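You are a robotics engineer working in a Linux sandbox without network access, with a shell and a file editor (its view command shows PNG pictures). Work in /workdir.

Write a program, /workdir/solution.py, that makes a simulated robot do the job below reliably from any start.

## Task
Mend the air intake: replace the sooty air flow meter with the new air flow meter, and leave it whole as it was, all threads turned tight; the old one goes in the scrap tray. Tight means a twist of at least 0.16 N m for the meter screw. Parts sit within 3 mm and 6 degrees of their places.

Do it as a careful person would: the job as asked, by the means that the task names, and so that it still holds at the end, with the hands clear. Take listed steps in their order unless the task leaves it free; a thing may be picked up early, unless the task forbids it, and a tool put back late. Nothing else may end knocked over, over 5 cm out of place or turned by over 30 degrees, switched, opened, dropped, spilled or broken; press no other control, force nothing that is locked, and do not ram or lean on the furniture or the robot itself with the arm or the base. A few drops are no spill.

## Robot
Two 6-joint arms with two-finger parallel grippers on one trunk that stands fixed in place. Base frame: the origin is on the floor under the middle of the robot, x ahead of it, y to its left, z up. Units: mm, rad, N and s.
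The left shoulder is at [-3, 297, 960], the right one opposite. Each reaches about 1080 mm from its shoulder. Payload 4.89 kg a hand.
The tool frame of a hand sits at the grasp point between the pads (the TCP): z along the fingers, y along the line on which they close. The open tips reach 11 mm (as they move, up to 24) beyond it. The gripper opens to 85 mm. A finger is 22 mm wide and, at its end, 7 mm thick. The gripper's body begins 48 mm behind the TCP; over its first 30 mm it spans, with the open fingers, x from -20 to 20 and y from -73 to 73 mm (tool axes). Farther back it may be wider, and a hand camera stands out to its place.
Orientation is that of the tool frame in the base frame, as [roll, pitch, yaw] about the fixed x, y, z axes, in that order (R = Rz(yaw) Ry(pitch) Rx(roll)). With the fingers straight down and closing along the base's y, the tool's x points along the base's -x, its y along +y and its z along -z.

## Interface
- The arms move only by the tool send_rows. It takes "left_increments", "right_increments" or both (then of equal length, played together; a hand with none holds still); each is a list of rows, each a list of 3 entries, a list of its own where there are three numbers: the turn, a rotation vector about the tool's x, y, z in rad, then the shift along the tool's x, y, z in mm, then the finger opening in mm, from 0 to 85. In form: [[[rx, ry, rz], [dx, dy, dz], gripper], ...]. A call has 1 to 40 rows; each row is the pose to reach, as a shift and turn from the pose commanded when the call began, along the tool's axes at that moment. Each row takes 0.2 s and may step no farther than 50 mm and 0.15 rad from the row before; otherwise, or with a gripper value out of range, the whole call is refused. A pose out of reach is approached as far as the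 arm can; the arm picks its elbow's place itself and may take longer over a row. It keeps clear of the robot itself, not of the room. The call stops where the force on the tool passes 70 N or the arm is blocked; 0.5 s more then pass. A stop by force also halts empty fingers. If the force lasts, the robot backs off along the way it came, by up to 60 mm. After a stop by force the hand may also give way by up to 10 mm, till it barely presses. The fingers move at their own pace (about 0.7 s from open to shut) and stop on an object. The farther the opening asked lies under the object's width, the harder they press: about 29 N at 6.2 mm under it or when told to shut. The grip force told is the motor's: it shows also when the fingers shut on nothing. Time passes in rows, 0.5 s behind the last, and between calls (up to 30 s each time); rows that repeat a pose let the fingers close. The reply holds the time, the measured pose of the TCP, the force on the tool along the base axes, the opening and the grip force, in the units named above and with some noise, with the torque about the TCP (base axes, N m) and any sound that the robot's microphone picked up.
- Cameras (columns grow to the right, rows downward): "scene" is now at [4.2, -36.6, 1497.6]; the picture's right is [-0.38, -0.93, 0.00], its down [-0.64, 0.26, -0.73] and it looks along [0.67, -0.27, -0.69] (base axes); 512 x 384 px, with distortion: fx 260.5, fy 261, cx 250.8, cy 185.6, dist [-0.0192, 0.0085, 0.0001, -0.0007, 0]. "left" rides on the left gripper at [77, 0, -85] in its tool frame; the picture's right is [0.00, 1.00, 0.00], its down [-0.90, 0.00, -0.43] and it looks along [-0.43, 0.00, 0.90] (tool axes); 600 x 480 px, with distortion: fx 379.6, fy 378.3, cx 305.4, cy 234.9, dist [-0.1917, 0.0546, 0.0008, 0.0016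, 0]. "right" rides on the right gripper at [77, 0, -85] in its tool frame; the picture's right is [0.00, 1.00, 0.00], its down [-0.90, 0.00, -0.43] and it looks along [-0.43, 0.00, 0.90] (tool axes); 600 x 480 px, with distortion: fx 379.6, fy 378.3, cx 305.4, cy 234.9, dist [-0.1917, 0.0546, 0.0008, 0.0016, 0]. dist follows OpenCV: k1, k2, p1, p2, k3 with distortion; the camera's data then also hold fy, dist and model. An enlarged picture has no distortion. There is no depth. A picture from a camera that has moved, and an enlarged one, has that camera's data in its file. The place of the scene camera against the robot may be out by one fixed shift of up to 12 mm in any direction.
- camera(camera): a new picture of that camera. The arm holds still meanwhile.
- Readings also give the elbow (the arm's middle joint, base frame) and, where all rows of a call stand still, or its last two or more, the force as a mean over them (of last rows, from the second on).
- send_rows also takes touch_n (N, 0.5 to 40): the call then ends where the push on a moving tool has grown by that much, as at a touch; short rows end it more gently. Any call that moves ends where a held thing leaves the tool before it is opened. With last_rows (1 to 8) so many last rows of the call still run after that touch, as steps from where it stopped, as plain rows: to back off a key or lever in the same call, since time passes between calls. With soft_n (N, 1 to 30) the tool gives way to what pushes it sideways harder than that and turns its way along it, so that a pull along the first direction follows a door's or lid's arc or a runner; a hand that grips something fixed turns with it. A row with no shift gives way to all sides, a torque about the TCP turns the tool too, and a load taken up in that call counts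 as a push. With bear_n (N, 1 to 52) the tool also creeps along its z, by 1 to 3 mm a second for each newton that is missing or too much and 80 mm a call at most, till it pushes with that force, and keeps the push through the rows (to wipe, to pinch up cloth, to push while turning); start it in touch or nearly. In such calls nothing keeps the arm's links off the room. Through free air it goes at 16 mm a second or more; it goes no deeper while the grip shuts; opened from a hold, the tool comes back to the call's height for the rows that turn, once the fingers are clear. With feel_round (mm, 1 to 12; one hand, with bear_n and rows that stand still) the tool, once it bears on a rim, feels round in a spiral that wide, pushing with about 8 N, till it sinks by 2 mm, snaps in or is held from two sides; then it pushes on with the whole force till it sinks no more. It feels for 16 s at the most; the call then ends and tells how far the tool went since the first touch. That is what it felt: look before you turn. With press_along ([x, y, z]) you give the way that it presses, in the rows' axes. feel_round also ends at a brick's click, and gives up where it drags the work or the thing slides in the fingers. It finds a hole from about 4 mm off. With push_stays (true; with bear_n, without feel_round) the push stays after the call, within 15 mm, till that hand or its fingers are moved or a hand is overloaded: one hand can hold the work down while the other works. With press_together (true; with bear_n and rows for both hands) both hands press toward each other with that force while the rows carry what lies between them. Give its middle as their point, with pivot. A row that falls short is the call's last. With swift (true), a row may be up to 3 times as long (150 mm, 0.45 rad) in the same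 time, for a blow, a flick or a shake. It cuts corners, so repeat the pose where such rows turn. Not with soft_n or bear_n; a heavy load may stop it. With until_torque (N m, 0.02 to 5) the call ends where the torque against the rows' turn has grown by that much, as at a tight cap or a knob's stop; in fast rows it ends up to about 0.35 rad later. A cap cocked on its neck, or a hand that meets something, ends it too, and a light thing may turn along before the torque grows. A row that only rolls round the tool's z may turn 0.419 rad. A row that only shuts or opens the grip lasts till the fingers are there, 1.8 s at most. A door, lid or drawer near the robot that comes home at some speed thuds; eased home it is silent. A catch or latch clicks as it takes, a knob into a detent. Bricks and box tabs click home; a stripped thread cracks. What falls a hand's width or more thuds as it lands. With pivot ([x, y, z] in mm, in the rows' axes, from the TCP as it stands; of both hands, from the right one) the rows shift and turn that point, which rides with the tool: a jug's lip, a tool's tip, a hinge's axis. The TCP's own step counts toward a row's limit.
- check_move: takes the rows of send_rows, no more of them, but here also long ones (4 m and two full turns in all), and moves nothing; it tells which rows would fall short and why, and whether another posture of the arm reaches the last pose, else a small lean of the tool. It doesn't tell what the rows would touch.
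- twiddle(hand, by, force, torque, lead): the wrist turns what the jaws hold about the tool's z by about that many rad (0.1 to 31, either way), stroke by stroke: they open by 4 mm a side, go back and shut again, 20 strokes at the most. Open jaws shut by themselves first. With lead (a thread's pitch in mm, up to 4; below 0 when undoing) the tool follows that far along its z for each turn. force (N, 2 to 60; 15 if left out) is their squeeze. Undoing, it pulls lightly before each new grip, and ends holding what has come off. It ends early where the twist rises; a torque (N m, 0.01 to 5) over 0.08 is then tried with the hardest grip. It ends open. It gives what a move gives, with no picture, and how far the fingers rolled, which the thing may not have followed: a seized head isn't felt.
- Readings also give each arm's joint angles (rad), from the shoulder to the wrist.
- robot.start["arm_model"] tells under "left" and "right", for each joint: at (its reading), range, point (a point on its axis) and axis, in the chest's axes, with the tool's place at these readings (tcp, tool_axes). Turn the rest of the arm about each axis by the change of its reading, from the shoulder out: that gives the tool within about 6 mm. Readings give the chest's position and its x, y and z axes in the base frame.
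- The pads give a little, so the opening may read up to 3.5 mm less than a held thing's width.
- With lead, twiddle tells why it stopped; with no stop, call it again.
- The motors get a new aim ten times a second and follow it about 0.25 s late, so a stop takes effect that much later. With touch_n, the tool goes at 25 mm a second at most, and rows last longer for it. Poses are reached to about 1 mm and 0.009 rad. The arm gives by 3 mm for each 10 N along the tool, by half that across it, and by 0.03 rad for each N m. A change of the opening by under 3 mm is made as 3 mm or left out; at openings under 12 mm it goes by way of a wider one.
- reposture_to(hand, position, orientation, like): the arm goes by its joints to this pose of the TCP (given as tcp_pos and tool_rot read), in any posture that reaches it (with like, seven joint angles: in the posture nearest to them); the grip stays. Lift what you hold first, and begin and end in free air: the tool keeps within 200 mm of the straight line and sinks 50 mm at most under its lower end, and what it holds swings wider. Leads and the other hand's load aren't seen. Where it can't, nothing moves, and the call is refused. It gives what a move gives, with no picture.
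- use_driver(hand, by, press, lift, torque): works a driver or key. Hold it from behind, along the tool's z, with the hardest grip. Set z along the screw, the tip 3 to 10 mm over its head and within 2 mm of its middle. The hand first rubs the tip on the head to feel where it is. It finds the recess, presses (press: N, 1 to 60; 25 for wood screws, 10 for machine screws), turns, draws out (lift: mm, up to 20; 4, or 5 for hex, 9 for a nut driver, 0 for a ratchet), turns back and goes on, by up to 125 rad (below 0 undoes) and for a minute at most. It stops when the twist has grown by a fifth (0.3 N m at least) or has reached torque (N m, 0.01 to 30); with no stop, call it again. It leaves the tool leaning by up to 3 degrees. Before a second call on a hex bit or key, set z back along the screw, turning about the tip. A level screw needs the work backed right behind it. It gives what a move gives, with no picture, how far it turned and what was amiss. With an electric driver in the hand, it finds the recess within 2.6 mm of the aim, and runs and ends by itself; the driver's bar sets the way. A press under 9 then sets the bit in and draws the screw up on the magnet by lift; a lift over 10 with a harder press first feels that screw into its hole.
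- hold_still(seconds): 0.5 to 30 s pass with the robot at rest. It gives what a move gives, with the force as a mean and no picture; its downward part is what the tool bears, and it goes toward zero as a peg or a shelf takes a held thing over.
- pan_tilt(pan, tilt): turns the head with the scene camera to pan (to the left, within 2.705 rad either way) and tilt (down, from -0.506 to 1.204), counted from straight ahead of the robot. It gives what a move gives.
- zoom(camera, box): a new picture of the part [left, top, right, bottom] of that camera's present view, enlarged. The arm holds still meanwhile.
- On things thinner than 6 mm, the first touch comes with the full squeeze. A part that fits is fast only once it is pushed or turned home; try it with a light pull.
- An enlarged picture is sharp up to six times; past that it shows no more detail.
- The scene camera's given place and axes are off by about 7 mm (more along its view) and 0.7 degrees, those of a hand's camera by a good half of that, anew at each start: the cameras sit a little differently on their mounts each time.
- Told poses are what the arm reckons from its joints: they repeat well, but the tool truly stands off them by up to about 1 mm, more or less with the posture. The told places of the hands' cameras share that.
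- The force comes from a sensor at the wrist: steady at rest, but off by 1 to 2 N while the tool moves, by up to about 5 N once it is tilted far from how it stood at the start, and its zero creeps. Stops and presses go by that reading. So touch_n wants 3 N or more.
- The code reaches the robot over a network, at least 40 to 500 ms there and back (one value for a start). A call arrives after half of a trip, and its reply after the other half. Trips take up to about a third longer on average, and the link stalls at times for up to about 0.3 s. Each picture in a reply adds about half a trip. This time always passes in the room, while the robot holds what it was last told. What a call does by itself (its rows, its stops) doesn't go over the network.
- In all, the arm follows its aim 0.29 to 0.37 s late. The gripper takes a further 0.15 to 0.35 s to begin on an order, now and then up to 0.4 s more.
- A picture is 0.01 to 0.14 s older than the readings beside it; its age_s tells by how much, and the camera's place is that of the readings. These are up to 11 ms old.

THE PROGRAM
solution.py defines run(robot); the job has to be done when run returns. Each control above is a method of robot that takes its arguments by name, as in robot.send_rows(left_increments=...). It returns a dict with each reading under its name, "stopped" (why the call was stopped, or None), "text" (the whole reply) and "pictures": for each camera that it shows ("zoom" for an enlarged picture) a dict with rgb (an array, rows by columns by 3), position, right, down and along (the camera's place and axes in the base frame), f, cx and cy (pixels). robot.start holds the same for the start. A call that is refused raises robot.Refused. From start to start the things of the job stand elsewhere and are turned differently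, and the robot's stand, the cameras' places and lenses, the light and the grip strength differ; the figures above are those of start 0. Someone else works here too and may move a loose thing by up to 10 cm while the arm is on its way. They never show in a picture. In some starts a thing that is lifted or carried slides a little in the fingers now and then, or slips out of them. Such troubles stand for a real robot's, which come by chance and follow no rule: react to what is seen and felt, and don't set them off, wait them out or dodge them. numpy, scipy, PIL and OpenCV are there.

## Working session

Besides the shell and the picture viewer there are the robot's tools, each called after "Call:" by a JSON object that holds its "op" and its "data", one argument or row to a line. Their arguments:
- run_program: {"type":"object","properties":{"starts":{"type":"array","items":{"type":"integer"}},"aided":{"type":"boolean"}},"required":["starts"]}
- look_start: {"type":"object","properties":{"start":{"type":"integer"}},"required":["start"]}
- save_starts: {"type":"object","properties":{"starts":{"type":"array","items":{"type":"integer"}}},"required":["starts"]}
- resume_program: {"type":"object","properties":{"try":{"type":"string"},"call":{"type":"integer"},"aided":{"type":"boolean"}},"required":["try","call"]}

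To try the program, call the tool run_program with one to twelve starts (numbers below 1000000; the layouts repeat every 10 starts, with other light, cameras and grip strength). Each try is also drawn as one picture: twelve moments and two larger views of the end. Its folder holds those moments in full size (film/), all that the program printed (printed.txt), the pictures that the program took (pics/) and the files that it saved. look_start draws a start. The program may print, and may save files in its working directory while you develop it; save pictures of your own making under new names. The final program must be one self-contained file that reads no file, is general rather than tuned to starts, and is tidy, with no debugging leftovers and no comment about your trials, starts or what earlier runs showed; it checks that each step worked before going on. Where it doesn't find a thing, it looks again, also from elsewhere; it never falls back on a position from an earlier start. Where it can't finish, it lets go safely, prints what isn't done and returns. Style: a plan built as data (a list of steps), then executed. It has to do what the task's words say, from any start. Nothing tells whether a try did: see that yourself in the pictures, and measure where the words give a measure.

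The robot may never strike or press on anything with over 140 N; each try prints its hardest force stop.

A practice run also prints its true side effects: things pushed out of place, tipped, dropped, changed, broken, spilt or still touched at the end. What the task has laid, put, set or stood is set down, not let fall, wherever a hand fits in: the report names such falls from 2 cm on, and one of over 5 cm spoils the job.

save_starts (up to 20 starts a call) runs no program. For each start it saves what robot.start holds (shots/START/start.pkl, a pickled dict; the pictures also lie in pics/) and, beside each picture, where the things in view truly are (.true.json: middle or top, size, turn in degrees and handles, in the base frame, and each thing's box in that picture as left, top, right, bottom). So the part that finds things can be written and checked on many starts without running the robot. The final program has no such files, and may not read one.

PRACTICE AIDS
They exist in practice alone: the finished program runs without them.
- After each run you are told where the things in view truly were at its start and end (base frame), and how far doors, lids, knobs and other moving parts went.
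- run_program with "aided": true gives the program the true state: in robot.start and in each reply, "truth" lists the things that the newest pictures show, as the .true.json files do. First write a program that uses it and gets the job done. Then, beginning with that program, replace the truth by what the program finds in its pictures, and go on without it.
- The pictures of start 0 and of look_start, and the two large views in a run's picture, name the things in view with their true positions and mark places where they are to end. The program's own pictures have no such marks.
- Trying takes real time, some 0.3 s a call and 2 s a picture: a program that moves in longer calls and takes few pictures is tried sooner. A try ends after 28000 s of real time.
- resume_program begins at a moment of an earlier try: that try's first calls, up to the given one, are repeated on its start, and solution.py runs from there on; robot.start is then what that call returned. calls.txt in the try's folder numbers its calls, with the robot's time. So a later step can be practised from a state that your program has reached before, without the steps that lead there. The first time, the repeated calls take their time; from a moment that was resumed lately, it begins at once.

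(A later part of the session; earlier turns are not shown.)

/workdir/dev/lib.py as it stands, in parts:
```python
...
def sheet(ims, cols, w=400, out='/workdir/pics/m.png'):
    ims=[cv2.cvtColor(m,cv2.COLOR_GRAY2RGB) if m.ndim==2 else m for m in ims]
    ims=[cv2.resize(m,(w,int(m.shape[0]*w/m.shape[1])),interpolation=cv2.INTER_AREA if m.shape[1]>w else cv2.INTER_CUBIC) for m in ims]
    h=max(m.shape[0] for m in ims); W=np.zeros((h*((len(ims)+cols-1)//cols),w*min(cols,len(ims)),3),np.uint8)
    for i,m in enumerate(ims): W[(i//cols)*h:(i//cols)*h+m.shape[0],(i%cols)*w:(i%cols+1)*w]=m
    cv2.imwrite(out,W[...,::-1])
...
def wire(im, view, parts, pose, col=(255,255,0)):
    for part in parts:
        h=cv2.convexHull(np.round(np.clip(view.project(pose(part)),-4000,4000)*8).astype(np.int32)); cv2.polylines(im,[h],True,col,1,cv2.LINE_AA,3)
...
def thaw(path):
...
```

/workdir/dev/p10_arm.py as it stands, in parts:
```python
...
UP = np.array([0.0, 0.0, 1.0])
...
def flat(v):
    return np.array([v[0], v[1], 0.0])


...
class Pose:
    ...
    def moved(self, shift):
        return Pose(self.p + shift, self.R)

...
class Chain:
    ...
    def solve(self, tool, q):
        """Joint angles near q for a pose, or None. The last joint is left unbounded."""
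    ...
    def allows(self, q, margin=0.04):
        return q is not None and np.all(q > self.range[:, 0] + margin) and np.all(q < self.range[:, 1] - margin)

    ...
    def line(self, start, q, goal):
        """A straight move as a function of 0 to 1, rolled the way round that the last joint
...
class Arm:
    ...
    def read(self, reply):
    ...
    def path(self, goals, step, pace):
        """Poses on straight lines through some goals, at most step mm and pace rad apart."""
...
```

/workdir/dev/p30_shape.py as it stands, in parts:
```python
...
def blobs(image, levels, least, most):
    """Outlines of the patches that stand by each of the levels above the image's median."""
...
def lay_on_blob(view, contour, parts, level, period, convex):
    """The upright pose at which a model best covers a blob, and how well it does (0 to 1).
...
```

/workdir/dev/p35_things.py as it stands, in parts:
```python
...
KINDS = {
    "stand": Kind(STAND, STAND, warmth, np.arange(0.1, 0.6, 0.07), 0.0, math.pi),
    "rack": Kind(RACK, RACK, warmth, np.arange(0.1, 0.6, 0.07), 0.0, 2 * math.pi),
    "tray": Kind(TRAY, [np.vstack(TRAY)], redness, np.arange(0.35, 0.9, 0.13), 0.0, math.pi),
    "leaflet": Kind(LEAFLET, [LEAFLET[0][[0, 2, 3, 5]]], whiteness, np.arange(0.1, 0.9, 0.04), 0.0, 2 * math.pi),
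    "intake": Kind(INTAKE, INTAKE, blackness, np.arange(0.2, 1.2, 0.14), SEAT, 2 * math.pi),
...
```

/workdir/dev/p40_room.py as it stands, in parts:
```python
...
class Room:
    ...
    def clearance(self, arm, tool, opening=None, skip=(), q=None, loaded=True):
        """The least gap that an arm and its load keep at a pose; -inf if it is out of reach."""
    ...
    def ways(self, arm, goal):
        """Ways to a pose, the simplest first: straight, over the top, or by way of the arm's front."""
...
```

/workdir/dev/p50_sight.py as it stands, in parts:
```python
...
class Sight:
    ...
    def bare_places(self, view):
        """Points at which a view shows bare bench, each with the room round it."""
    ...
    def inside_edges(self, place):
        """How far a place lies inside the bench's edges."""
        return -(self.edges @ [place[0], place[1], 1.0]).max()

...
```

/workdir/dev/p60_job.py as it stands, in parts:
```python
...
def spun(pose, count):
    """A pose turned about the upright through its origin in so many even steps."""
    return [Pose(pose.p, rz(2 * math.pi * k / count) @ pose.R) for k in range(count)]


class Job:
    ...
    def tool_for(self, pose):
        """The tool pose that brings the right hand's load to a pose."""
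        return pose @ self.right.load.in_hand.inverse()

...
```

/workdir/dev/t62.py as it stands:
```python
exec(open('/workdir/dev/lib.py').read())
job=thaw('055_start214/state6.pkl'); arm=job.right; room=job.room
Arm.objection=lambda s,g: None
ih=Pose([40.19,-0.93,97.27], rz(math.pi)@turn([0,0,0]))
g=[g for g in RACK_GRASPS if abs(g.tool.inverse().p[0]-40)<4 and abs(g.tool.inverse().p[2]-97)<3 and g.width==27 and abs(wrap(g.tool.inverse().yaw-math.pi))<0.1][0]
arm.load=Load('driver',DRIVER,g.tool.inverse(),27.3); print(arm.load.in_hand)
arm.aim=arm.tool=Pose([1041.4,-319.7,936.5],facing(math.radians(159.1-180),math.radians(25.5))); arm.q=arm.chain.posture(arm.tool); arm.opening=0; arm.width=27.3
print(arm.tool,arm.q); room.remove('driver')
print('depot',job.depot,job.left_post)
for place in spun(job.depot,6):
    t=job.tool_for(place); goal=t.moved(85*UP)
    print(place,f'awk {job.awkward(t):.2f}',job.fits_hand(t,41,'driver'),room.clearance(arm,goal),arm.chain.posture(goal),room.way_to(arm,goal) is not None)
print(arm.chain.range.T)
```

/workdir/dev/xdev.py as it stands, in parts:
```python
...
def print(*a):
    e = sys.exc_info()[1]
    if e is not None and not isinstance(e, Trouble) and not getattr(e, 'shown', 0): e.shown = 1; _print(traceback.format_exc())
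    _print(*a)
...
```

```bash
cd /workdir/dev; cat >> t62.py <<'EOF'
def why(arm, goals, least):
    start, q = arm.aim, arm.q
    for gi,goal in enumerate(goals):
        along, angle = arm.chain.line(start, q, goal)
        n = max(1, math.ceil(max(np.linalg.norm(goal.p - start.p) / 18.0, angle / 0.15)))
        for k in range(1, n + 1):
            q = arm.chain.solve(along(k / n), q)
            if not arm.chain.allows(q, 0.01): return f'leg{gi} {k}/{n} reach q={q} {along(k/n)}'
            c=room.clearance(arm, along(k / n), q=q)
            if c < least:
                who=[nm for nm in room.things if room.clearance(arm, along(k/n), q=q, skip=[o for o in room.things if o!=nm])<least]
                return f'leg{gi} {k}/{n} clear {c:.1f} {who} {along(k/n)}'
        start = goal
    return 'ok'
print('start clearance', room.clearance(arm,arm.aim,q=arm.q))
for place in spun(job.depot,6)[:6:2]:
    goal=job.tool_for(place).moved(85*UP); print('goal',goal)
    for way in room.ways(arm,goal): print('  ',len(way),why(arm,way,8.0))
print({k:v.pose for k,v in room.things.items()})
EOF
python3 t62.py; sed -n 1,40p /workdir/runs/055_start214/printed.txt | cut -c1-200 | tail -5; grep -n -A25 '==== 6' /workdir/runs/055_start214/printed.txt | cut -c1-220
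```

```text
P([40.414  0.    97.237] y180.0 t155.0)
P([1041.4 -319.7  936.5] y159.1 t154.5) [0.004 1.236 0.296 1.952 1.727 0.335]
depot P([481.243  85.578 806.124] y-180.0 t0.0) P([481.243  92.828 846.505] y90.0 t115.0)
P([481.243  85.578 806.124] y-180.0 t0.0) awk 0.27 21.311646411675525 42.95904668062076 [ 0.579  0.594  1.13   1.352  1.337 -2.606] False
P([481.243  85.578 806.124] y-120.0 t0.0) awk 0.29 19.789368106978486 35.54967673360022 [0.724 0.686 0.967 1.238 1.706 2.846] False
P([481.243  85.578 806.124] y-60.0 t0.0) awk 0.25 19.052836679796656 42.73391795054431 [0.827 0.519 1.308 1.689 1.986 1.904] False
P([481.243  85.578 806.124] y0.0 t0.0) awk 0.18 20.70621395476482 28.644422320264454 [0.787 0.325 1.717 2.361 1.875 0.738] False
P([481.243  85.578 806.124] y60.0 t0.0) awk 0.17 6.317595342886278 33.06403075171221 [ 0.599  0.248  1.843  2.489  1.386 -0.411] False
P([481.243  85.578 806.124] y120.0 t0.0) awk 0.20 25.36061526310027 42.575375410697234 [ 0.502  0.358  1.581  1.929  1.135 -1.595] False
[[-2.967 -1.658  0.035 -1.152 -2.967 -3.054]
 [ 2.967  1.955  2.862  4.765  2.967  3.054]]
start clearance 26.82421073847476
goal P([485.71   85.578 996.331] y0.0 t155.0)
   1 leg0 5/39 clear 6.4 ['leaflet'] P([ 970.158 -267.741  944.171] y-173.7 t160.7)
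   3 leg1 5/39 clear 6.4 ['leaflet'] P([ 970.158 -267.741  944.171] y-173.7 t160.7)
   3 leg1 5/39 clear 6.1 ['leaflet'] P([ 970.158 -267.741  948.202] y-173.7 t160.7)
   3 leg1 2/38 clear 6.2 ['leaflet'] P([ 998.016 -299.813 1001.124] y170.7 t157.1)
   3 leg1 1/37 clear 3.6 ['leaflet'] P([ 997.343 -311.712 1061.124] y165.1 t155.8)
   4 leg1 3/23 clear 6.8 ['leaflet'] P([ 994.862 -297.702  930.581] y165.3 t157.8)
   4 leg1 3/22 clear 5.1 ['leaflet'] P([ 992.746 -296.702  941.124] y165.6 t158.0)
   4 leg1 1/22 clear 7.8 ['leaflet'] P([1010.902 -313.404 1001.124] y161.3 t155.7)
   4 leg1 1/21 clear -0.5 ['leaflet'] P([ 995.909 -314.393 1061.124] y161.4 t155.7)
goal P([479.01   89.446 996.331] y120.0 t155.0)
   1 leg0 4/39 clear 5.5 ['leaflet'] P([ 983.719 -277.736  942.637] y155.1 t155.0)
   3 leg1 4/39 clear 5.5 ['leaflet'] P([ 983.719 -277.736  942.637] y155.1 t155.0)
   3 leg1 4/39 clear 5.1 ['leaflet'] P([ 983.719 -277.736  946.787] y155.1 t155.0)
   3 leg1 2/39 clear 2.5 ['leaflet'] P([ 998.402 -300.164 1001.124] y157.1 t154.8)
   3 leg1 1/38 clear -0.0 ['leaflet'] P([ 997.541 -311.9   1061.124] y158.1 t154.6)
   4 leg1 3/23 clear 6.8 ['leaflet'] P([ 994.718 -297.371  930.581] y165.4 t157.8)
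   4 leg1 3/23 clear 6.0 ['leaflet'] P([ 994.718 -297.371  941.124] y165.4 t157.8)
   4 leg1 1/22 clear 7.8 ['leaflet'] P([1010.851 -313.288 1001.124] y161.3 t155.7)
   4 leg1 1/21 clear -0.5 ['leaflet'] P([ 995.855 -314.27  1061.124] y161.4 t155.7)
goal P([479.01   81.709 996.331] y-120.0 t155.0)
   1 leg0 3/39 clear 4.8 ['leaflet'] P([ 998.139 -288.822  941.102] y165.5 t156.0)
   3 leg1 3/39 clear 4.8 ['leaflet'] P([ 998.139 -288.822  941.102] y165.5 t156.0)
   3 leg1 3/39 clear 4.4 ['leaflet'] P([ 998.139 -288.822  945.371] y165.5 t156.0)
   3 leg1 1/38 clear 6.7 ['leaflet'] P([1012.071 -310.62  1001.124] y161.3 t155.0)
   3 leg1 1/38 clear -1.9 ['leaflet'] P([ 997.541 -312.104 1061.124] y161.3 t155.0)
   4 leg1 3/23 clear 6.8 ['leaflet'] P([ 994.882 -297.75   930.581] y165.3 t157.8)
   4 leg1 3/22 clear 5.1 ['leaflet'] P([ 992.768 -296.752  941.124] y165.6 t158.0)
   4 leg1 1/22 clear 7.8 ['leaflet'] P([1010.909 -313.421 1001.124] y161.3 t155.7)
   4 leg1 1/21 clear -0.5 ['leaflet'] P([ 995.916 -314.41  1061.124] y161.4 t155.7)
{'bench': P([661.243 -74.422 741.124] y0.0 t0.0), 'stand': P([661.243 -74.422 741.124] y134.9 t0.0), 'intake': P([ 848.535 -233.557  836.124] y-44.9 t0.0), 'leaflet': P([ 249.812 -507.387  741.124] y-56.5 t0.0), 'tray': P([ 973.092 -517.007  741.124] y129.3 t0.0), 'rack': P([1075.139 -340.686  741.124] y-22.5 t0.0), 'old meter': P([ 848.535 -233.557  836.124] y-44.9 t0.0), 'new meter': P([687.763 -49.083 791.124] y89.8 t0.0), 'left arm': P([0. 0. 0.] y0.0 t0.0)}
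[  82  151.7] place_for_load  -> None  
[  82  151.7]   place_for_load  -> P([547.64  -4.39 755.25] y23.6 t81.4)  
[  85  160.0]        stop: stopped in row 17 (right hand): the force on the tool changed by as much as was asked; the commanded pose now lies on the row's line, as far along as the tool g
[  85  160.0]   feel [P([551.64 -20.17 767.45] y112.4 t168.5), 5.00, 2.50] -> 9.17 r p=[552.2 -19.5 776.6] f=[-0.3 -1.   0.9] m=[ 0.19 -0.07  0.02] w=27.9 q5=1.69 
[  86  161.6]     grip [41.90] -> 41.50 r p=[552.1 -19.5 776.6] f=[-0.2 -0.7 -0.1] m=[ 0.13 -0.07  0.02] w=41.5 q5=1.69 
62:[ 115  227.9] ==== 6 fetch the driver
63-[ 124  240.8] find_loose [driver] -> P([1046.57 -321.27  746.39] y-20.6 t0.6)  cpu 3.3
64-[ 124  240.8]      shares [0.79, 0.54, 0.78, 0.53, 0.52, 0.42]
65-[ 124  240.8] choose_grasp  -> G(w27.0 z[ 0.42 -0.   -0.91] y[0. 1. 0.])  
66-[ 127  247.1]   still_there [driver] -> True  
67-[ 127  247.1]        shares [0.99]
68-[ 128  252.0]   feel [P([1041.41 -320.03  851.55] y159.2 t154.6), 6.00, 5.00] -> -0.03 r p=[1041.9 -320.4  851.8] f=[-1.   0.3  1. ] m=[ 0.   -0.11  0.01] w=41.9 q5=0.33 
69-[ 129  253.7]   grip [0.00] -> 27.30 r p=[1041.  -320.1  851.5] f=[-0.6 -0.3  1.1] m=[ 0.05 -0.08  0.02] w=27.3 q5=0.33 
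70-[ 129  253.7] take [driver, G(w27.0 z[ 0.42 -0.   -0.91] y[0. 1. 0.])] -> None  
71-[ 130  258.2] feel [P([1041.4  -320.11  936.59] y159.1 t154.5), 15.00, 5.00] -> 0.09 r p=[1041.4 -319.7  936.5] f=[-0.2  0.   0.2] m=[ 0.04 -0.02  0.  ] w=27.3 q5=0.33 
72-[ 131  258.2] see_handle [] -> P([40.19 -0.93 97.27] y180.0 t155.2)  
73-[ 131  258.2]   place_for_load  -> P([481.24  85.58 806.12] y0.0 t0.0)  
74-[ 131  258.2] pass_driver RAISED the right arm finds no way to [477.  86. 997.]
75-fetch the driver: the right arm finds no way to [477.  86. 997.]
76-[ 132  261.8] recover [] -> None  
77-[ 132  261.8]   place_for_load  -> P([481.24  85.58 806.12] y0.0 t0.0)  
78-[ 132  261.8] pass_driver RAISED the right arm finds no way to [477.  86. 997.]
79-fetch the driver: the right arm finds no way to [477.  86. 997.]
80-[ 133  264.4] recover [] -> None  
81-[ 133  264.4]   place_for_load  -> P([481.24  85.58 806.12] y0.0 t0.0)  
82-[ 133  264.4] pass_driver RAISED the right arm finds no way to [477.  86. 997.]
83-fetch the driver: the right arm finds no way to [477.  86. 997.]
84-[ 134  267.0] recover [] -> None  
85-[ 134  267.0]   place_for_load  -> P([481.24  85.58 806.12] y0.0 t0.0)  
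86-[ 134  267.0] pass_driver RAISED the right arm finds no way to [477.  86. 997.]
87-fetch the driver: the right arm finds no way to [477.  86. 997.]
```

```bash
cd /workdir/dev; cat > t63.py <<'EOF'
exec(open('/workdir/dev/lib.py').read())
import os
for d in sorted(glob.glob('/workdir/runs/05[15]_*')+glob.glob('/workdir/runs/04[36]_*')):
    n=os.path.basename(d)
    if not os.path.exists(d+'/state3.pkl'): continue
    job=thaw(n+'/state3.pkl'); r=job.room
    print(n, r['leaflet'] if 'leaflet' in r else None, 'stand', r['stand'].p)
job=thaw('055_start214/state3.pkl'); ims=[]
for v in job.sight.overview:
    im=v.rgb.copy()
    for k,s in job.room.things.items():
        if k in KINDS: wire(im,v,KINDS[k].parts,s.pose)
    ims.append(im)
sheet(ims,2,800)
EOF
python3 t63.py; grep -n "def spot" -A45 p30_shape.py
```

```text
043_start80 P([ 894.254 -113.873  740.284] y-31.1 t0.0) stand [ 615.054 -118.993  740.284]
043_start81 P([1046.95  -168.239  741.183] y-45.0 t0.0) stand [662.653 -59.802 741.183]
043_start82 P([1095.561  -40.903  740.955] y-36.4 t0.0) stand [772.023  23.41  740.955]
043_start83 P([984.688 -56.249 740.751] y-42.1 t0.0) stand [653.693 -58.013 740.751]
043_start84 P([881.845  -9.86  740.272] y-47.9 t0.0) stand [661.266 -74.039 740.272]
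043_start85 P([ 999.302 -185.172  740.572] y-47.9 t0.0) stand [ 625.772 -110.13   740.572]
043_start86 P([868.027 -54.894 741.608] y-36.4 t0.0) stand [ 625.917 -110.42   741.608]
043_start87 P([1038.1     21.033  740.353] y-39.3 t0.0) stand [725.947 -33.746 740.353]
043_start88 P([1081.875 -134.104  739.476] y-45.0 t0.0) stand [655.153 -32.974 739.476]
043_start89 P([1045.78  -167.828  741.139] y-39.3 t0.0) stand [ 626.057 -109.266  741.139]
046_start90 P([ 890.733 -113.205  739.794] y-28.2 t0.0) stand [ 615.053 -119.771  739.794]
046_start91 P([1047.675 -167.218  740.317] y-45.0 t0.0) stand [662.351 -60.566 740.317]
046_start92 P([1101.674  -41.274  740.058] y-36.4 t0.0) stand [771.827  23.792 740.058]
046_start93 P([989.944 -56.87  739.955] y-42.1 t0.0) stand [653.232 -56.918 739.955]
046_start94 P([884.52   -6.564 740.047] y-47.9 t0.0) stand [660.53  -74.64  740.047]
046_start95 P([ 980.062 -186.543  740.204] y-47.9 t0.0) stand [ 626.077 -109.1    740.204]
046_start96 P([863.004 -58.025 740.112] y-36.4 t0.0) stand [ 624.965 -110.084  740.112]
046_start97 P([1029.565   16.203  740.639] y-36.4 t0.0) stand [725.414 -33.048 740.639]
046_start98 P([1062.042 -137.634  740.307] y-42.1 t0.0) stand [655.677 -33.055 740.307]
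046_start99 P([1054.406 -166.479  740.198] y-39.3 t0.0) stand [ 626.076 -109.431  740.198]
051_start100 P([ 894.067 -113.987  740.84 ] y-28.2 t0.0) stand [ 615.128 -118.839  740.84 ]
051_start101 P([1034.468 -170.202  740.034] y-45.0 t0.0) stand [662.218 -60.826 740.034]
051_start103 P([987.628 -56.848 739.447] y-42.1 t0.0) stand [652.949 -57.341 739.447]
051_start104 P([882.405  -9.708 739.271] y-47.9 t0.0) stand [661.221 -74.527 739.271]
051_start105 P([ 980.29  -184.413  739.572] y-47.9 t0.0) stand [ 625.887 -108.87   739.572]
051_start106 P([864.634 -53.859 739.692] y-36.4 t0.0) stand [ 625.582 -109.472  739.692]
051_start108 P([1057.915 -134.874  738.566] y-45.0 t0.0) stand [654.246 -32.513 738.566]
051_start109 P([1062.611 -167.362  740.445] y-42.1 t0.0) stand [ 625.593 -109.575  740.445]
051_start110 P([ 885.983 -110.626  739.741] y-28.2 t0.0) stand [ 615.581 -118.394  739.741]
051_start112 P([1100.22   -39.064  739.693] y-39.3 t0.0) stand [771.092  25.165 739.693]
051_start117 P([1044.694   14.961  740.297] y-39.3 t0.0) stand [725.621 -34.186 740.297]
051_start118 P([1059.311 -137.327  740.339] y-45.0 t0.0) stand [654.914 -32.922 740.339]
055_start210 P([ 895.052 -109.453  740.113] y-28.2 t0.0) stand [ 615.027 -119.554  740.113]
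055_start211 P([1055.644 -173.296  740.36 ] y-47.9 t0.0) stand [662.653 -59.722 740.36 ]
055_start213 P([997.407 -58.213 739.543] y-42.1 t0.0) stand [652.315 -56.964 739.543]
055_start214 P([ 249.812 -507.387  741.124] y-56.5 t0.0) stand [661.243 -74.422 741.124]
055_start215 P([ 981.469 -185.447  740.287] y-47.9 t0.0) stand [ 626.35  -109.167  740.287]
055_start216 P([853.43  -59.523 741.224] y-36.4 t0.0) stand [ 626.005 -110.045  741.224]
055_start218 P([1074.017 -132.708  740.941] y-45.0 t0.0) stand [655.523 -32.192 740.941]
055_start219 P([1043.371 -174.111  740.731] y-39.3 t0.0) stand [ 625.82  -108.925  740.731]
209:def spot(view, image, levels, parts, level, period, fits=lambda pose: True, convex=True, least=0.7):
210-    """The upright pose of a model that best explains some bright blob of the image, or None."""
211-    best = (least, None)
212-    for contour in blobs(image, levels, 60, image.size / 3):
213-        pose, score = lay_on_blob(view, contour, parts, level, period, convex)
214-        if score > best[0] and fits(pose):
215-            best = (score, pose)
216-    return best[1]
217-
218-
219-def silhouette(view, image, around, size, ignored):
220-    """The patches near a point on which the image stands out from the background."""
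221-    rows, columns = np.indices(image.shape)
222-    pixel = view.project(around)
223-    near = (np.hypot(columns - pixel[0], rows - pixel[1]) < size * view.scale(around)) & (ignored == 0)
224-    if near.sum() < 100:
225-        return np.zeros(image.shape, np.uint8)
226-    low, high = np.percentile(image[near], [45, 85])
227-    mask = cv2.morphologyEx(((image > 0.6 * low + 0.4 * high) & (ignored == 0)).astype(np.uint8),
228-                            cv2.MORPH_OPEN, np.ones((3, 3), np.uint8))
229-    labels, count = ndimage.label(mask)
230-    weights = np.bincount(labels[near], minlength=count + 1) * (np.arange(count + 1) > 0)
231-    return ndimage.binary_fill_holes((weights > 0.25 * weights.max())[labels]).astype(np.uint8)
232-
233-
234-def search_poses(views, feature, parts, around, solids, ignored):
235-    """The likeliest poses of a thing that may lie any way near a point, from its silhouettes in
236-    several views. solids are what it can neither enter nor be seen through."""
237-    points = skin(parts, 8.0)
238-    middle = points.mean(axis=0)
239-    points, size = points - middle, np.linalg.norm(points - middle, axis=1).max()
240-    masks = [silhouette(view, feature(view), around, size, mask) for view, mask in zip(views, ignored)]
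241-    if not all(mask.any() for mask in masks):
242-        return []
243-    around = meet([(view, centroid(mask)[0]) for view, mask in zip(views, masks)])[0]
244-
245-    pitch, n = size / 14, 22
246-    grid = around + pitch * np.moveaxis(np.mgrid[-n:n + 1, -n:n + 1, -n:n + 1], 0, -1).reshape(2 * n + 1, -1, 3)
247-    outside = sum(np.clip(-solid.distance(grid), 0, None) for solid in solids)
248-    for view, mask, unknown in zip(views, masks, ignored):
249-        away = view.sample(cv2.distanceTransform(1 - (mask | unknown), cv2.DIST_L2, 3), grid) / view.scale(around)
250-        for solid in solids:
251-            away[solid.hides(view.p, grid)] = 0.0
252-        outside = np.maximum(outside, away)
253-    outside = ndimage.gaussian_filter(outside.reshape([2 * n + 1] * 3), 0.5)
254-    field = np.stack([outside, *np.gradient(outside, pitch)], -1)
```

View /workdir/pics/m.png

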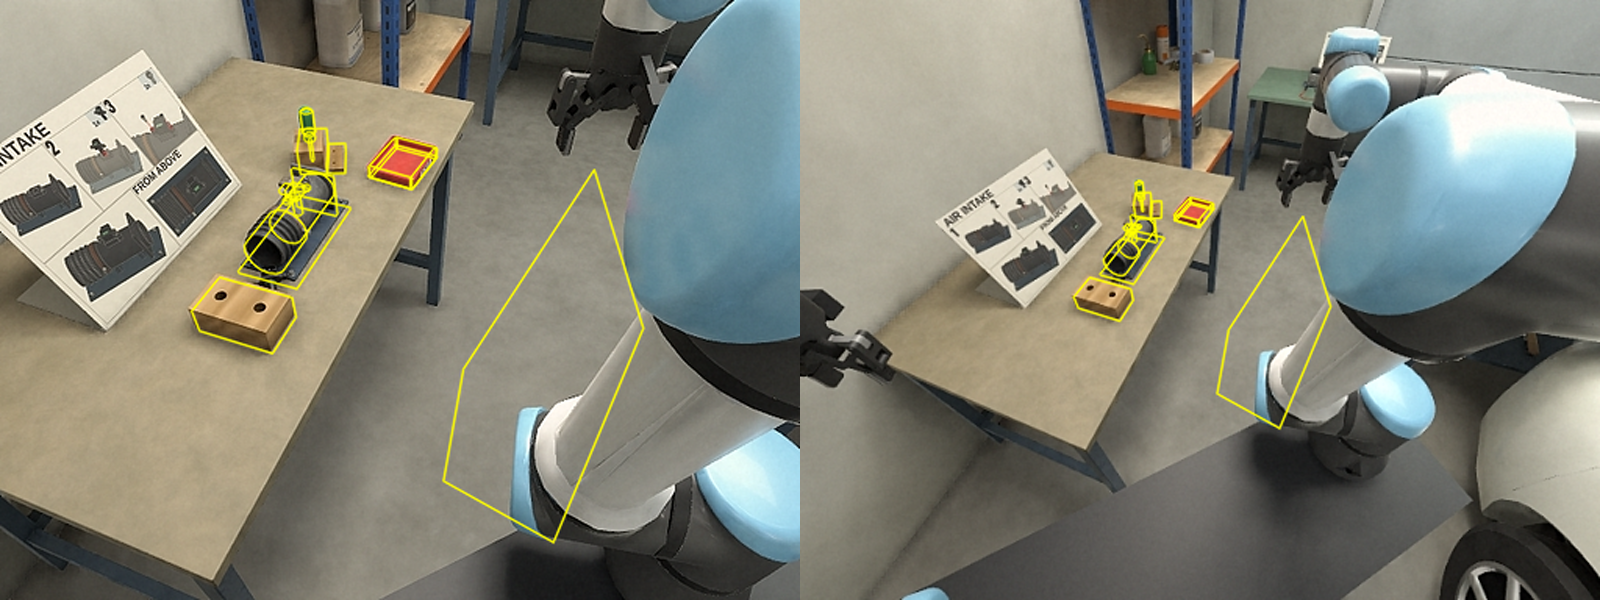

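```bash
cd /workdir/dev; sed -n 150,208p p30_shape.py; cat > t63.py <<'EOF'
exec(open('/workdir/dev/lib.py').read())
import os
from multiprocessing import Pool
def one(d):
    n=os.path.basename(d)
    job=thaw(n+'/state3.pkl'); r=job.room; s=job.sight; kind=KINDS['leaflet']; out=n
    old=s.edges
    for k in list(r.things):
        if k not in ('bench','stand','left arm'): keep=r.things.pop(k)
    s.edges=ConvexHull(np.vstack([s.bare_places(v) for v in s.overview])[:,:2]).equations
    for v in s.overview:
        res=[]
        for c in blobs(kind.feature(v),kind.levels,60,v.rgb.size/9):
            p,sc=lay_on_blob(v,c,kind.seen,s.level,kind.period,True)
            if sc>0.6 and np.linalg.norm(flat(p.p-r['stand'].p))<900: res.append((sc,p))
        res.sort(key=lambda x:-x[0])
        on=[x for x in res if s.inside_edges(x[1].p)>0]; off=[x for x in res if s.inside_edges(x[1].p)<=0]
        out+=' | '+' '.join(f'{t}{x[0]:.2f} {x[1].p[:2].round()} {math.degrees(x[1].yaw):.0f} e{s.inside_edges(x[1].p):.0f}' for t,l in (('ON',on),('off',off)) for x in l[:1])
    return out
D=[d for d in sorted(glob.glob('/workdir/runs/05[15]_*')+glob.glob('/workdir/runs/04[36]_*')) if os.path.exists(d+'/state3.pkl')]
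with Pool(2) as p:
    for o in sorted(p.map(one,D),key=lambda o:o.split()[0][-1]): print(o)
EOF
python3 t63.py
```

```text
    return pose, share


def blobs(image, levels, least, most):
    """Outlines of the patches that stand by each of the levels above the image's median."""
    areas = []
    for level in np.median(image) + np.array(levels):
        mask = cv2.morphologyEx((image > level).astype(np.uint8), cv2.MORPH_OPEN, np.ones((2, 2), np.uint8))
        for contour in cv2.findContours(mask, cv2.RETR_LIST, cv2.CHAIN_APPROX_SIMPLE)[0]:
            area, middle = cv2.contourArea(contour, True), contour[:, 0].mean(axis=0)
            if contour.min() < 2 or np.any(contour[:, 0].max(axis=0) > np.array(image.shape[::-1]) - 3):
                continue
            if least < -area < most and not any(abs(area / a - 1) < 0.06 and np.abs(middle - m).max() < 8 for a, m in areas):
                areas.append((area, middle))
                yield contour


def centroid(mask):
    m = cv2.moments(mask, True)
    return np.array([m["m10"], m["m01"]]) / max(m["m00"], 1.0), m["m00"]


def lay_on_blob(view, contour, parts, level, period, convex):
    """The upright pose at which a model best covers a blob, and how well it does (0 to 1).
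    The model's origin is on the given level; with none, the blob's size tells it."""
    shrink = 2 if cv2.contourArea(contour) > 1200 else 1
    blob = np.zeros((int(view.size[1]) // shrink, int(view.size[0]) // shrink), np.uint8)
    cv2.fillPoly(blob, [(cv2.convexHull(contour) if convex else contour) * 8 // shrink], 1, shift=3)
    pixel, area = centroid(blob)
    corners = np.vstack(parts)
    middle = (corners.min(axis=0) + corners.max(axis=0)) / 2
    ray = view.rays(pixel * shrink)
    if ray[2] > -0.2:
        return None, 0.0
    distance = 600.0 if level is None else (level + middle[2] - view.p[2]) / ray[2]

    def lay(yaw, distance):
        aim = pixel
        for step in range(3):
            ray = view.rays(aim * shrink)
            if level is not None:
                distance = (level + middle[2] - view.p[2]) / min(ray[2], -0.1)
            pose = Pose(view.p + distance * ray - rz(yaw) @ middle, rz(yaw))
            mask = paint(view, [pose(part) for part in parts], shrink)
            painted, covered = centroid(mask)
            if not covered or (step == 0 and level is not None and not 0.4 < covered / area < 2.5):
                return 0.0, yaw, distance, pose
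            aim, distance = aim + pixel - painted, distance * math.sqrt(covered / area)
        both = cv2.countNonZero(mask & blob)
        return both / (covered + area - both), yaw, distance, pose

    best = (0.0, 0.0, distance, None)
    for yaw in np.arange(0.0, period - 0.01, math.pi / 8):
        best = max(best, lay(yaw, best[2]), key=lambda b: b[0])
    for step in (0.2, 0.1, 0.05) if best[0] > 0.5 else ():
        best = max(best, lay(best[1] - step, best[2]), lay(best[1] + step, best[2]), key=lambda b: b[0])
    return best[3], best[0]


043_start80 | ON0.98 [ 894. -114.] -31 e362 | ON0.97 [ 895. -113.] -31 e363 off0.78 [ 256. -526.] -68 e-383
046_start90 | ON0.96 [ 891. -113.] -28 e351 | ON0.87 [ 898. -106.] -25 e341 off0.76 [ 284. -395.] 169 e-270
051_start100 | ON0.97 [ 894. -114.] -28 e355 | ON0.97 [ 886. -114.] -28 e349 off0.67 [ 345. -132.] -56 e-50
051_start110 | ON0.96 [ 886. -111.] -28 e348 off0.78 [ 286. -525.] -70 e-363 | ON0.90 [ 890. -105.] -28 e341 off0.77 [ 294. -549.] -68 e-374
055_start210 | ON0.97 [ 895. -109.] -28 e352 off0.80 [ 282. -562.] -62 e-392 | ON0.96 [ 896. -109.] -28 e351 off0.79 [ 287. -555.] -68 e-384
043_start81 | ON0.97 [1047. -168.] -45 e243 | ON0.85 [1056. -169.] -42 e236 off0.74 [1347.  -45.] 132 e-71
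046_start91 | ON0.98 [1048. -167.] -45 e246 off0.69 [1277.  -40.] 121 e-14 | ON0.97 [1050. -169.] -45 e246 off0.76 [1340.  -41.] 132 e-64
051_start101 | ON0.95 [1034. -170.] -45 e249 off0.69 [1257.  -41.] 126 e-7 | ON0.89 [1035. -168.] -42 e246 off0.78 [ 266. -542.] -62 e-390
055_start211 | ON0.96 [1056. -173.] -48 e242 off0.60 [1415. -111.] 135 e-89 | ON0.88 [1071. -167.] -45 e226 off0.78 [ 258. -502.] -87 e-361
043_start82 | ON0.97 [1096.  -41.] -36 e266 | off0.76 [1380.  116.] 138 e-47
046_start92 | ON0.95 [1102.  -41.] -36 e266 | off0.76 [1381.  116.] 138 e-44
051_start112 | ON0.96 [1100.  -39.] -39 e264 | ON0.80 [1163.  -11.] -45 e199 off0.72 [1415.  107.] 135 e-65
043_start83 | ON0.98 [985. -56.] -42 e287 off0.63 [1328.   33.] 138 e-36 | ON0.87 [996. -50.] -39 e274 off0.80 [1263.   88.] 132 e-19
046_start93 | ON0.97 [990. -57.] -42 e280 off0.72 [ 263. -520.] -62 e-427 | ON0.97 [989. -59.] -42 e282 off0.78 [ 263. -469.] -84 e-391
051_start103 | ON0.98 [988. -57.] -42 e283 off0.79 [ 282. -550.] -59 e-434 | ON0.98 [987. -58.] -42 e285 off0.81 [1253.   87.] 132 e-13
055_start213 | ON0.95 [997. -58.] -42 e273 | ON0.96 [1001.  -62.] -42 e273 off0.76 [ 270. -402.] 174 e-333
043_start84 | ON0.97 [882. -10.] -48 e347 | ON0.97 [883. -12.] -48 e347 off0.67 [ 388. -110.] -65 e-56
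046_start94 | ON0.97 [885.  -7.] -48 e336 | ON0.97 [887. -14.] -45 e339 off0.66 [367. -88.] -65 e-47
051_start104 | ON0.98 [882. -10.] -48 e346 off0.73 [ 250. -514.] -56 e-432 | ON0.88 [892. -17.] -45 e344 off0.78 [ 297. -547.] -68 e-422
055_start214 | ON0.71 [1235.   87.] 129 e27 off0.74 [ 250. -507.] -56 e-423 | ON0.95 [899.  -7.] -48 e342 off0.81 [ 243. -482.] -62 e-410
043_start85 | ON0.97 [ 999. -185.] -48 e321 off0.69 [1369. -146.] 129 e-35 | ON0.97 [1000. -187.] -48 e321 off0.78 [ 154. -577.] 87 e-494
046_start95 | ON0.98 [ 980. -187.] -48 e321 | ON0.91 [ 986. -181.] -48 e313 off0.73 [ 406. -397.] 163 e-187
051_start105 | ON0.97 [ 980. -184.] -48 e315 off0.63 [1320. -136.] 129 e-7 | ON0.96 [ 965. -184.] -48 e328 off0.78 [ 271. -487.] -73 e-352
055_start215 | ON0.98 [ 981. -185.] -48 e320 off0.60 [1335. -134.] 132 e-19 | ON0.96 [ 983. -188.] -48 e320 off0.79 [ 253. -488.] -81 e-362
043_start86 | ON0.97 [868. -55.] -36 e340 off0.71 [ 249. -531.] -62 e-387 | ON0.95 [862. -63.] -36 e350 off0.80 [ 263. -556.] -65 e-394
046_start96 | ON0.98 [863. -58.] -36 e345 off0.73 [ 260. -497.] -59 e-364 | ON0.97 [860. -60.] -36 e349 off0.75 [ 253. -482.] -62 e-358
051_start106 | ON0.98 [865. -54.] -36 e348 | ON0.96 [870. -58.] -36 e347 off0.76 [ 257. -531.] -84 e-389
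055_start216 | ON0.96 [853. -60.] -36 e341 | ON0.95 [851. -62.] -34 e344 off0.76 [ 296. -414.] 163 e-279
043_start87 | ON0.97 [1038.   21.] -39 e263 off0.76 [1310.  182.] 135 e-41 | ON0.87 [1054.   29.] -36 e246 off0.77 [ 297. -529.] -79 e-452
046_start97 | ON0.95 [1030.   16.] -36 e252 off0.61 [1364.  131.] 144 e-66 | ON0.83 [1036.   20.] -36 e245 off0.77 [1296.  176.] 135 e-49
051_start117 | ON0.97 [1045.   15.] -39 e260 off0.61 [1387.  131.] 144 e-66 | ON0.97 [1044.   16.] -39 e260 off0.71 [ 398. -362.] 155 e-268
043_start88 | ON0.95 [1082. -134.] -45 e201 off0.70 [1312.    3.] 129 e-65 | ON0.93 [1080. -139.] -45 e206 off0.80 [ 254. -581.] -70 e-423
046_start98 | ON0.96 [1062. -138.] -42 e230 off0.72 [1284.    1.] 129 e-30 | ON0.86 [1076. -136.] -39 e218 off0.73 [1359.   -8.] 132 e-84
051_start108 | ON0.97 [1058. -135.] -45 e220 off0.70 [1286.   -5.] 126 e-40 | ON0.84 [1074. -132.] -42 e205 off0.77 [1355.   -4.] 132 e-95
051_start118 | ON0.97 [1059. -137.] -45 e221 off0.60 [1416.  -64.] 135 e-104 | ON0.96 [1061. -140.] -42 e222 off0.66 [1378.  -25.] 132 e-99
055_start218 | ON0.98 [1074. -133.] -45 e212 off0.60 [1441.  -57.] 138 e-125 | ON0.95 [1073. -135.] -45 e214 off0.71 [ 360. -119.] -53 e-25
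043_start89 | ON0.94 [1046. -168.] -39 e237 off0.79 [ 300. -551.] -59 e-373 | off0.79 [ 315. -541.] -68 e-355
046_start99 | ON0.96 [1054. -166.] -39 e223 off0.78 [ 287. -536.] -65 e-372 | ON0.88 [1074. -161.] -36 e204 off0.80 [ 287. -516.] -73 e-358
051_start109 | ON0.97 [1063. -167.] -42 e223 off0.75 [ 291. -554.] -70 e-381 | ON0.87 [1078. -164.] -36 e208 off0.80 [ 274. -560.] -65 e-398
055_start219 | ON0.95 [1043. -174.] -39 e233 off0.67 [1258.  -35.] 129 e-22 | ON0.95 [1043. -174.] -39 e234 off0.76 [1319.  -41.] 132 e-68
```

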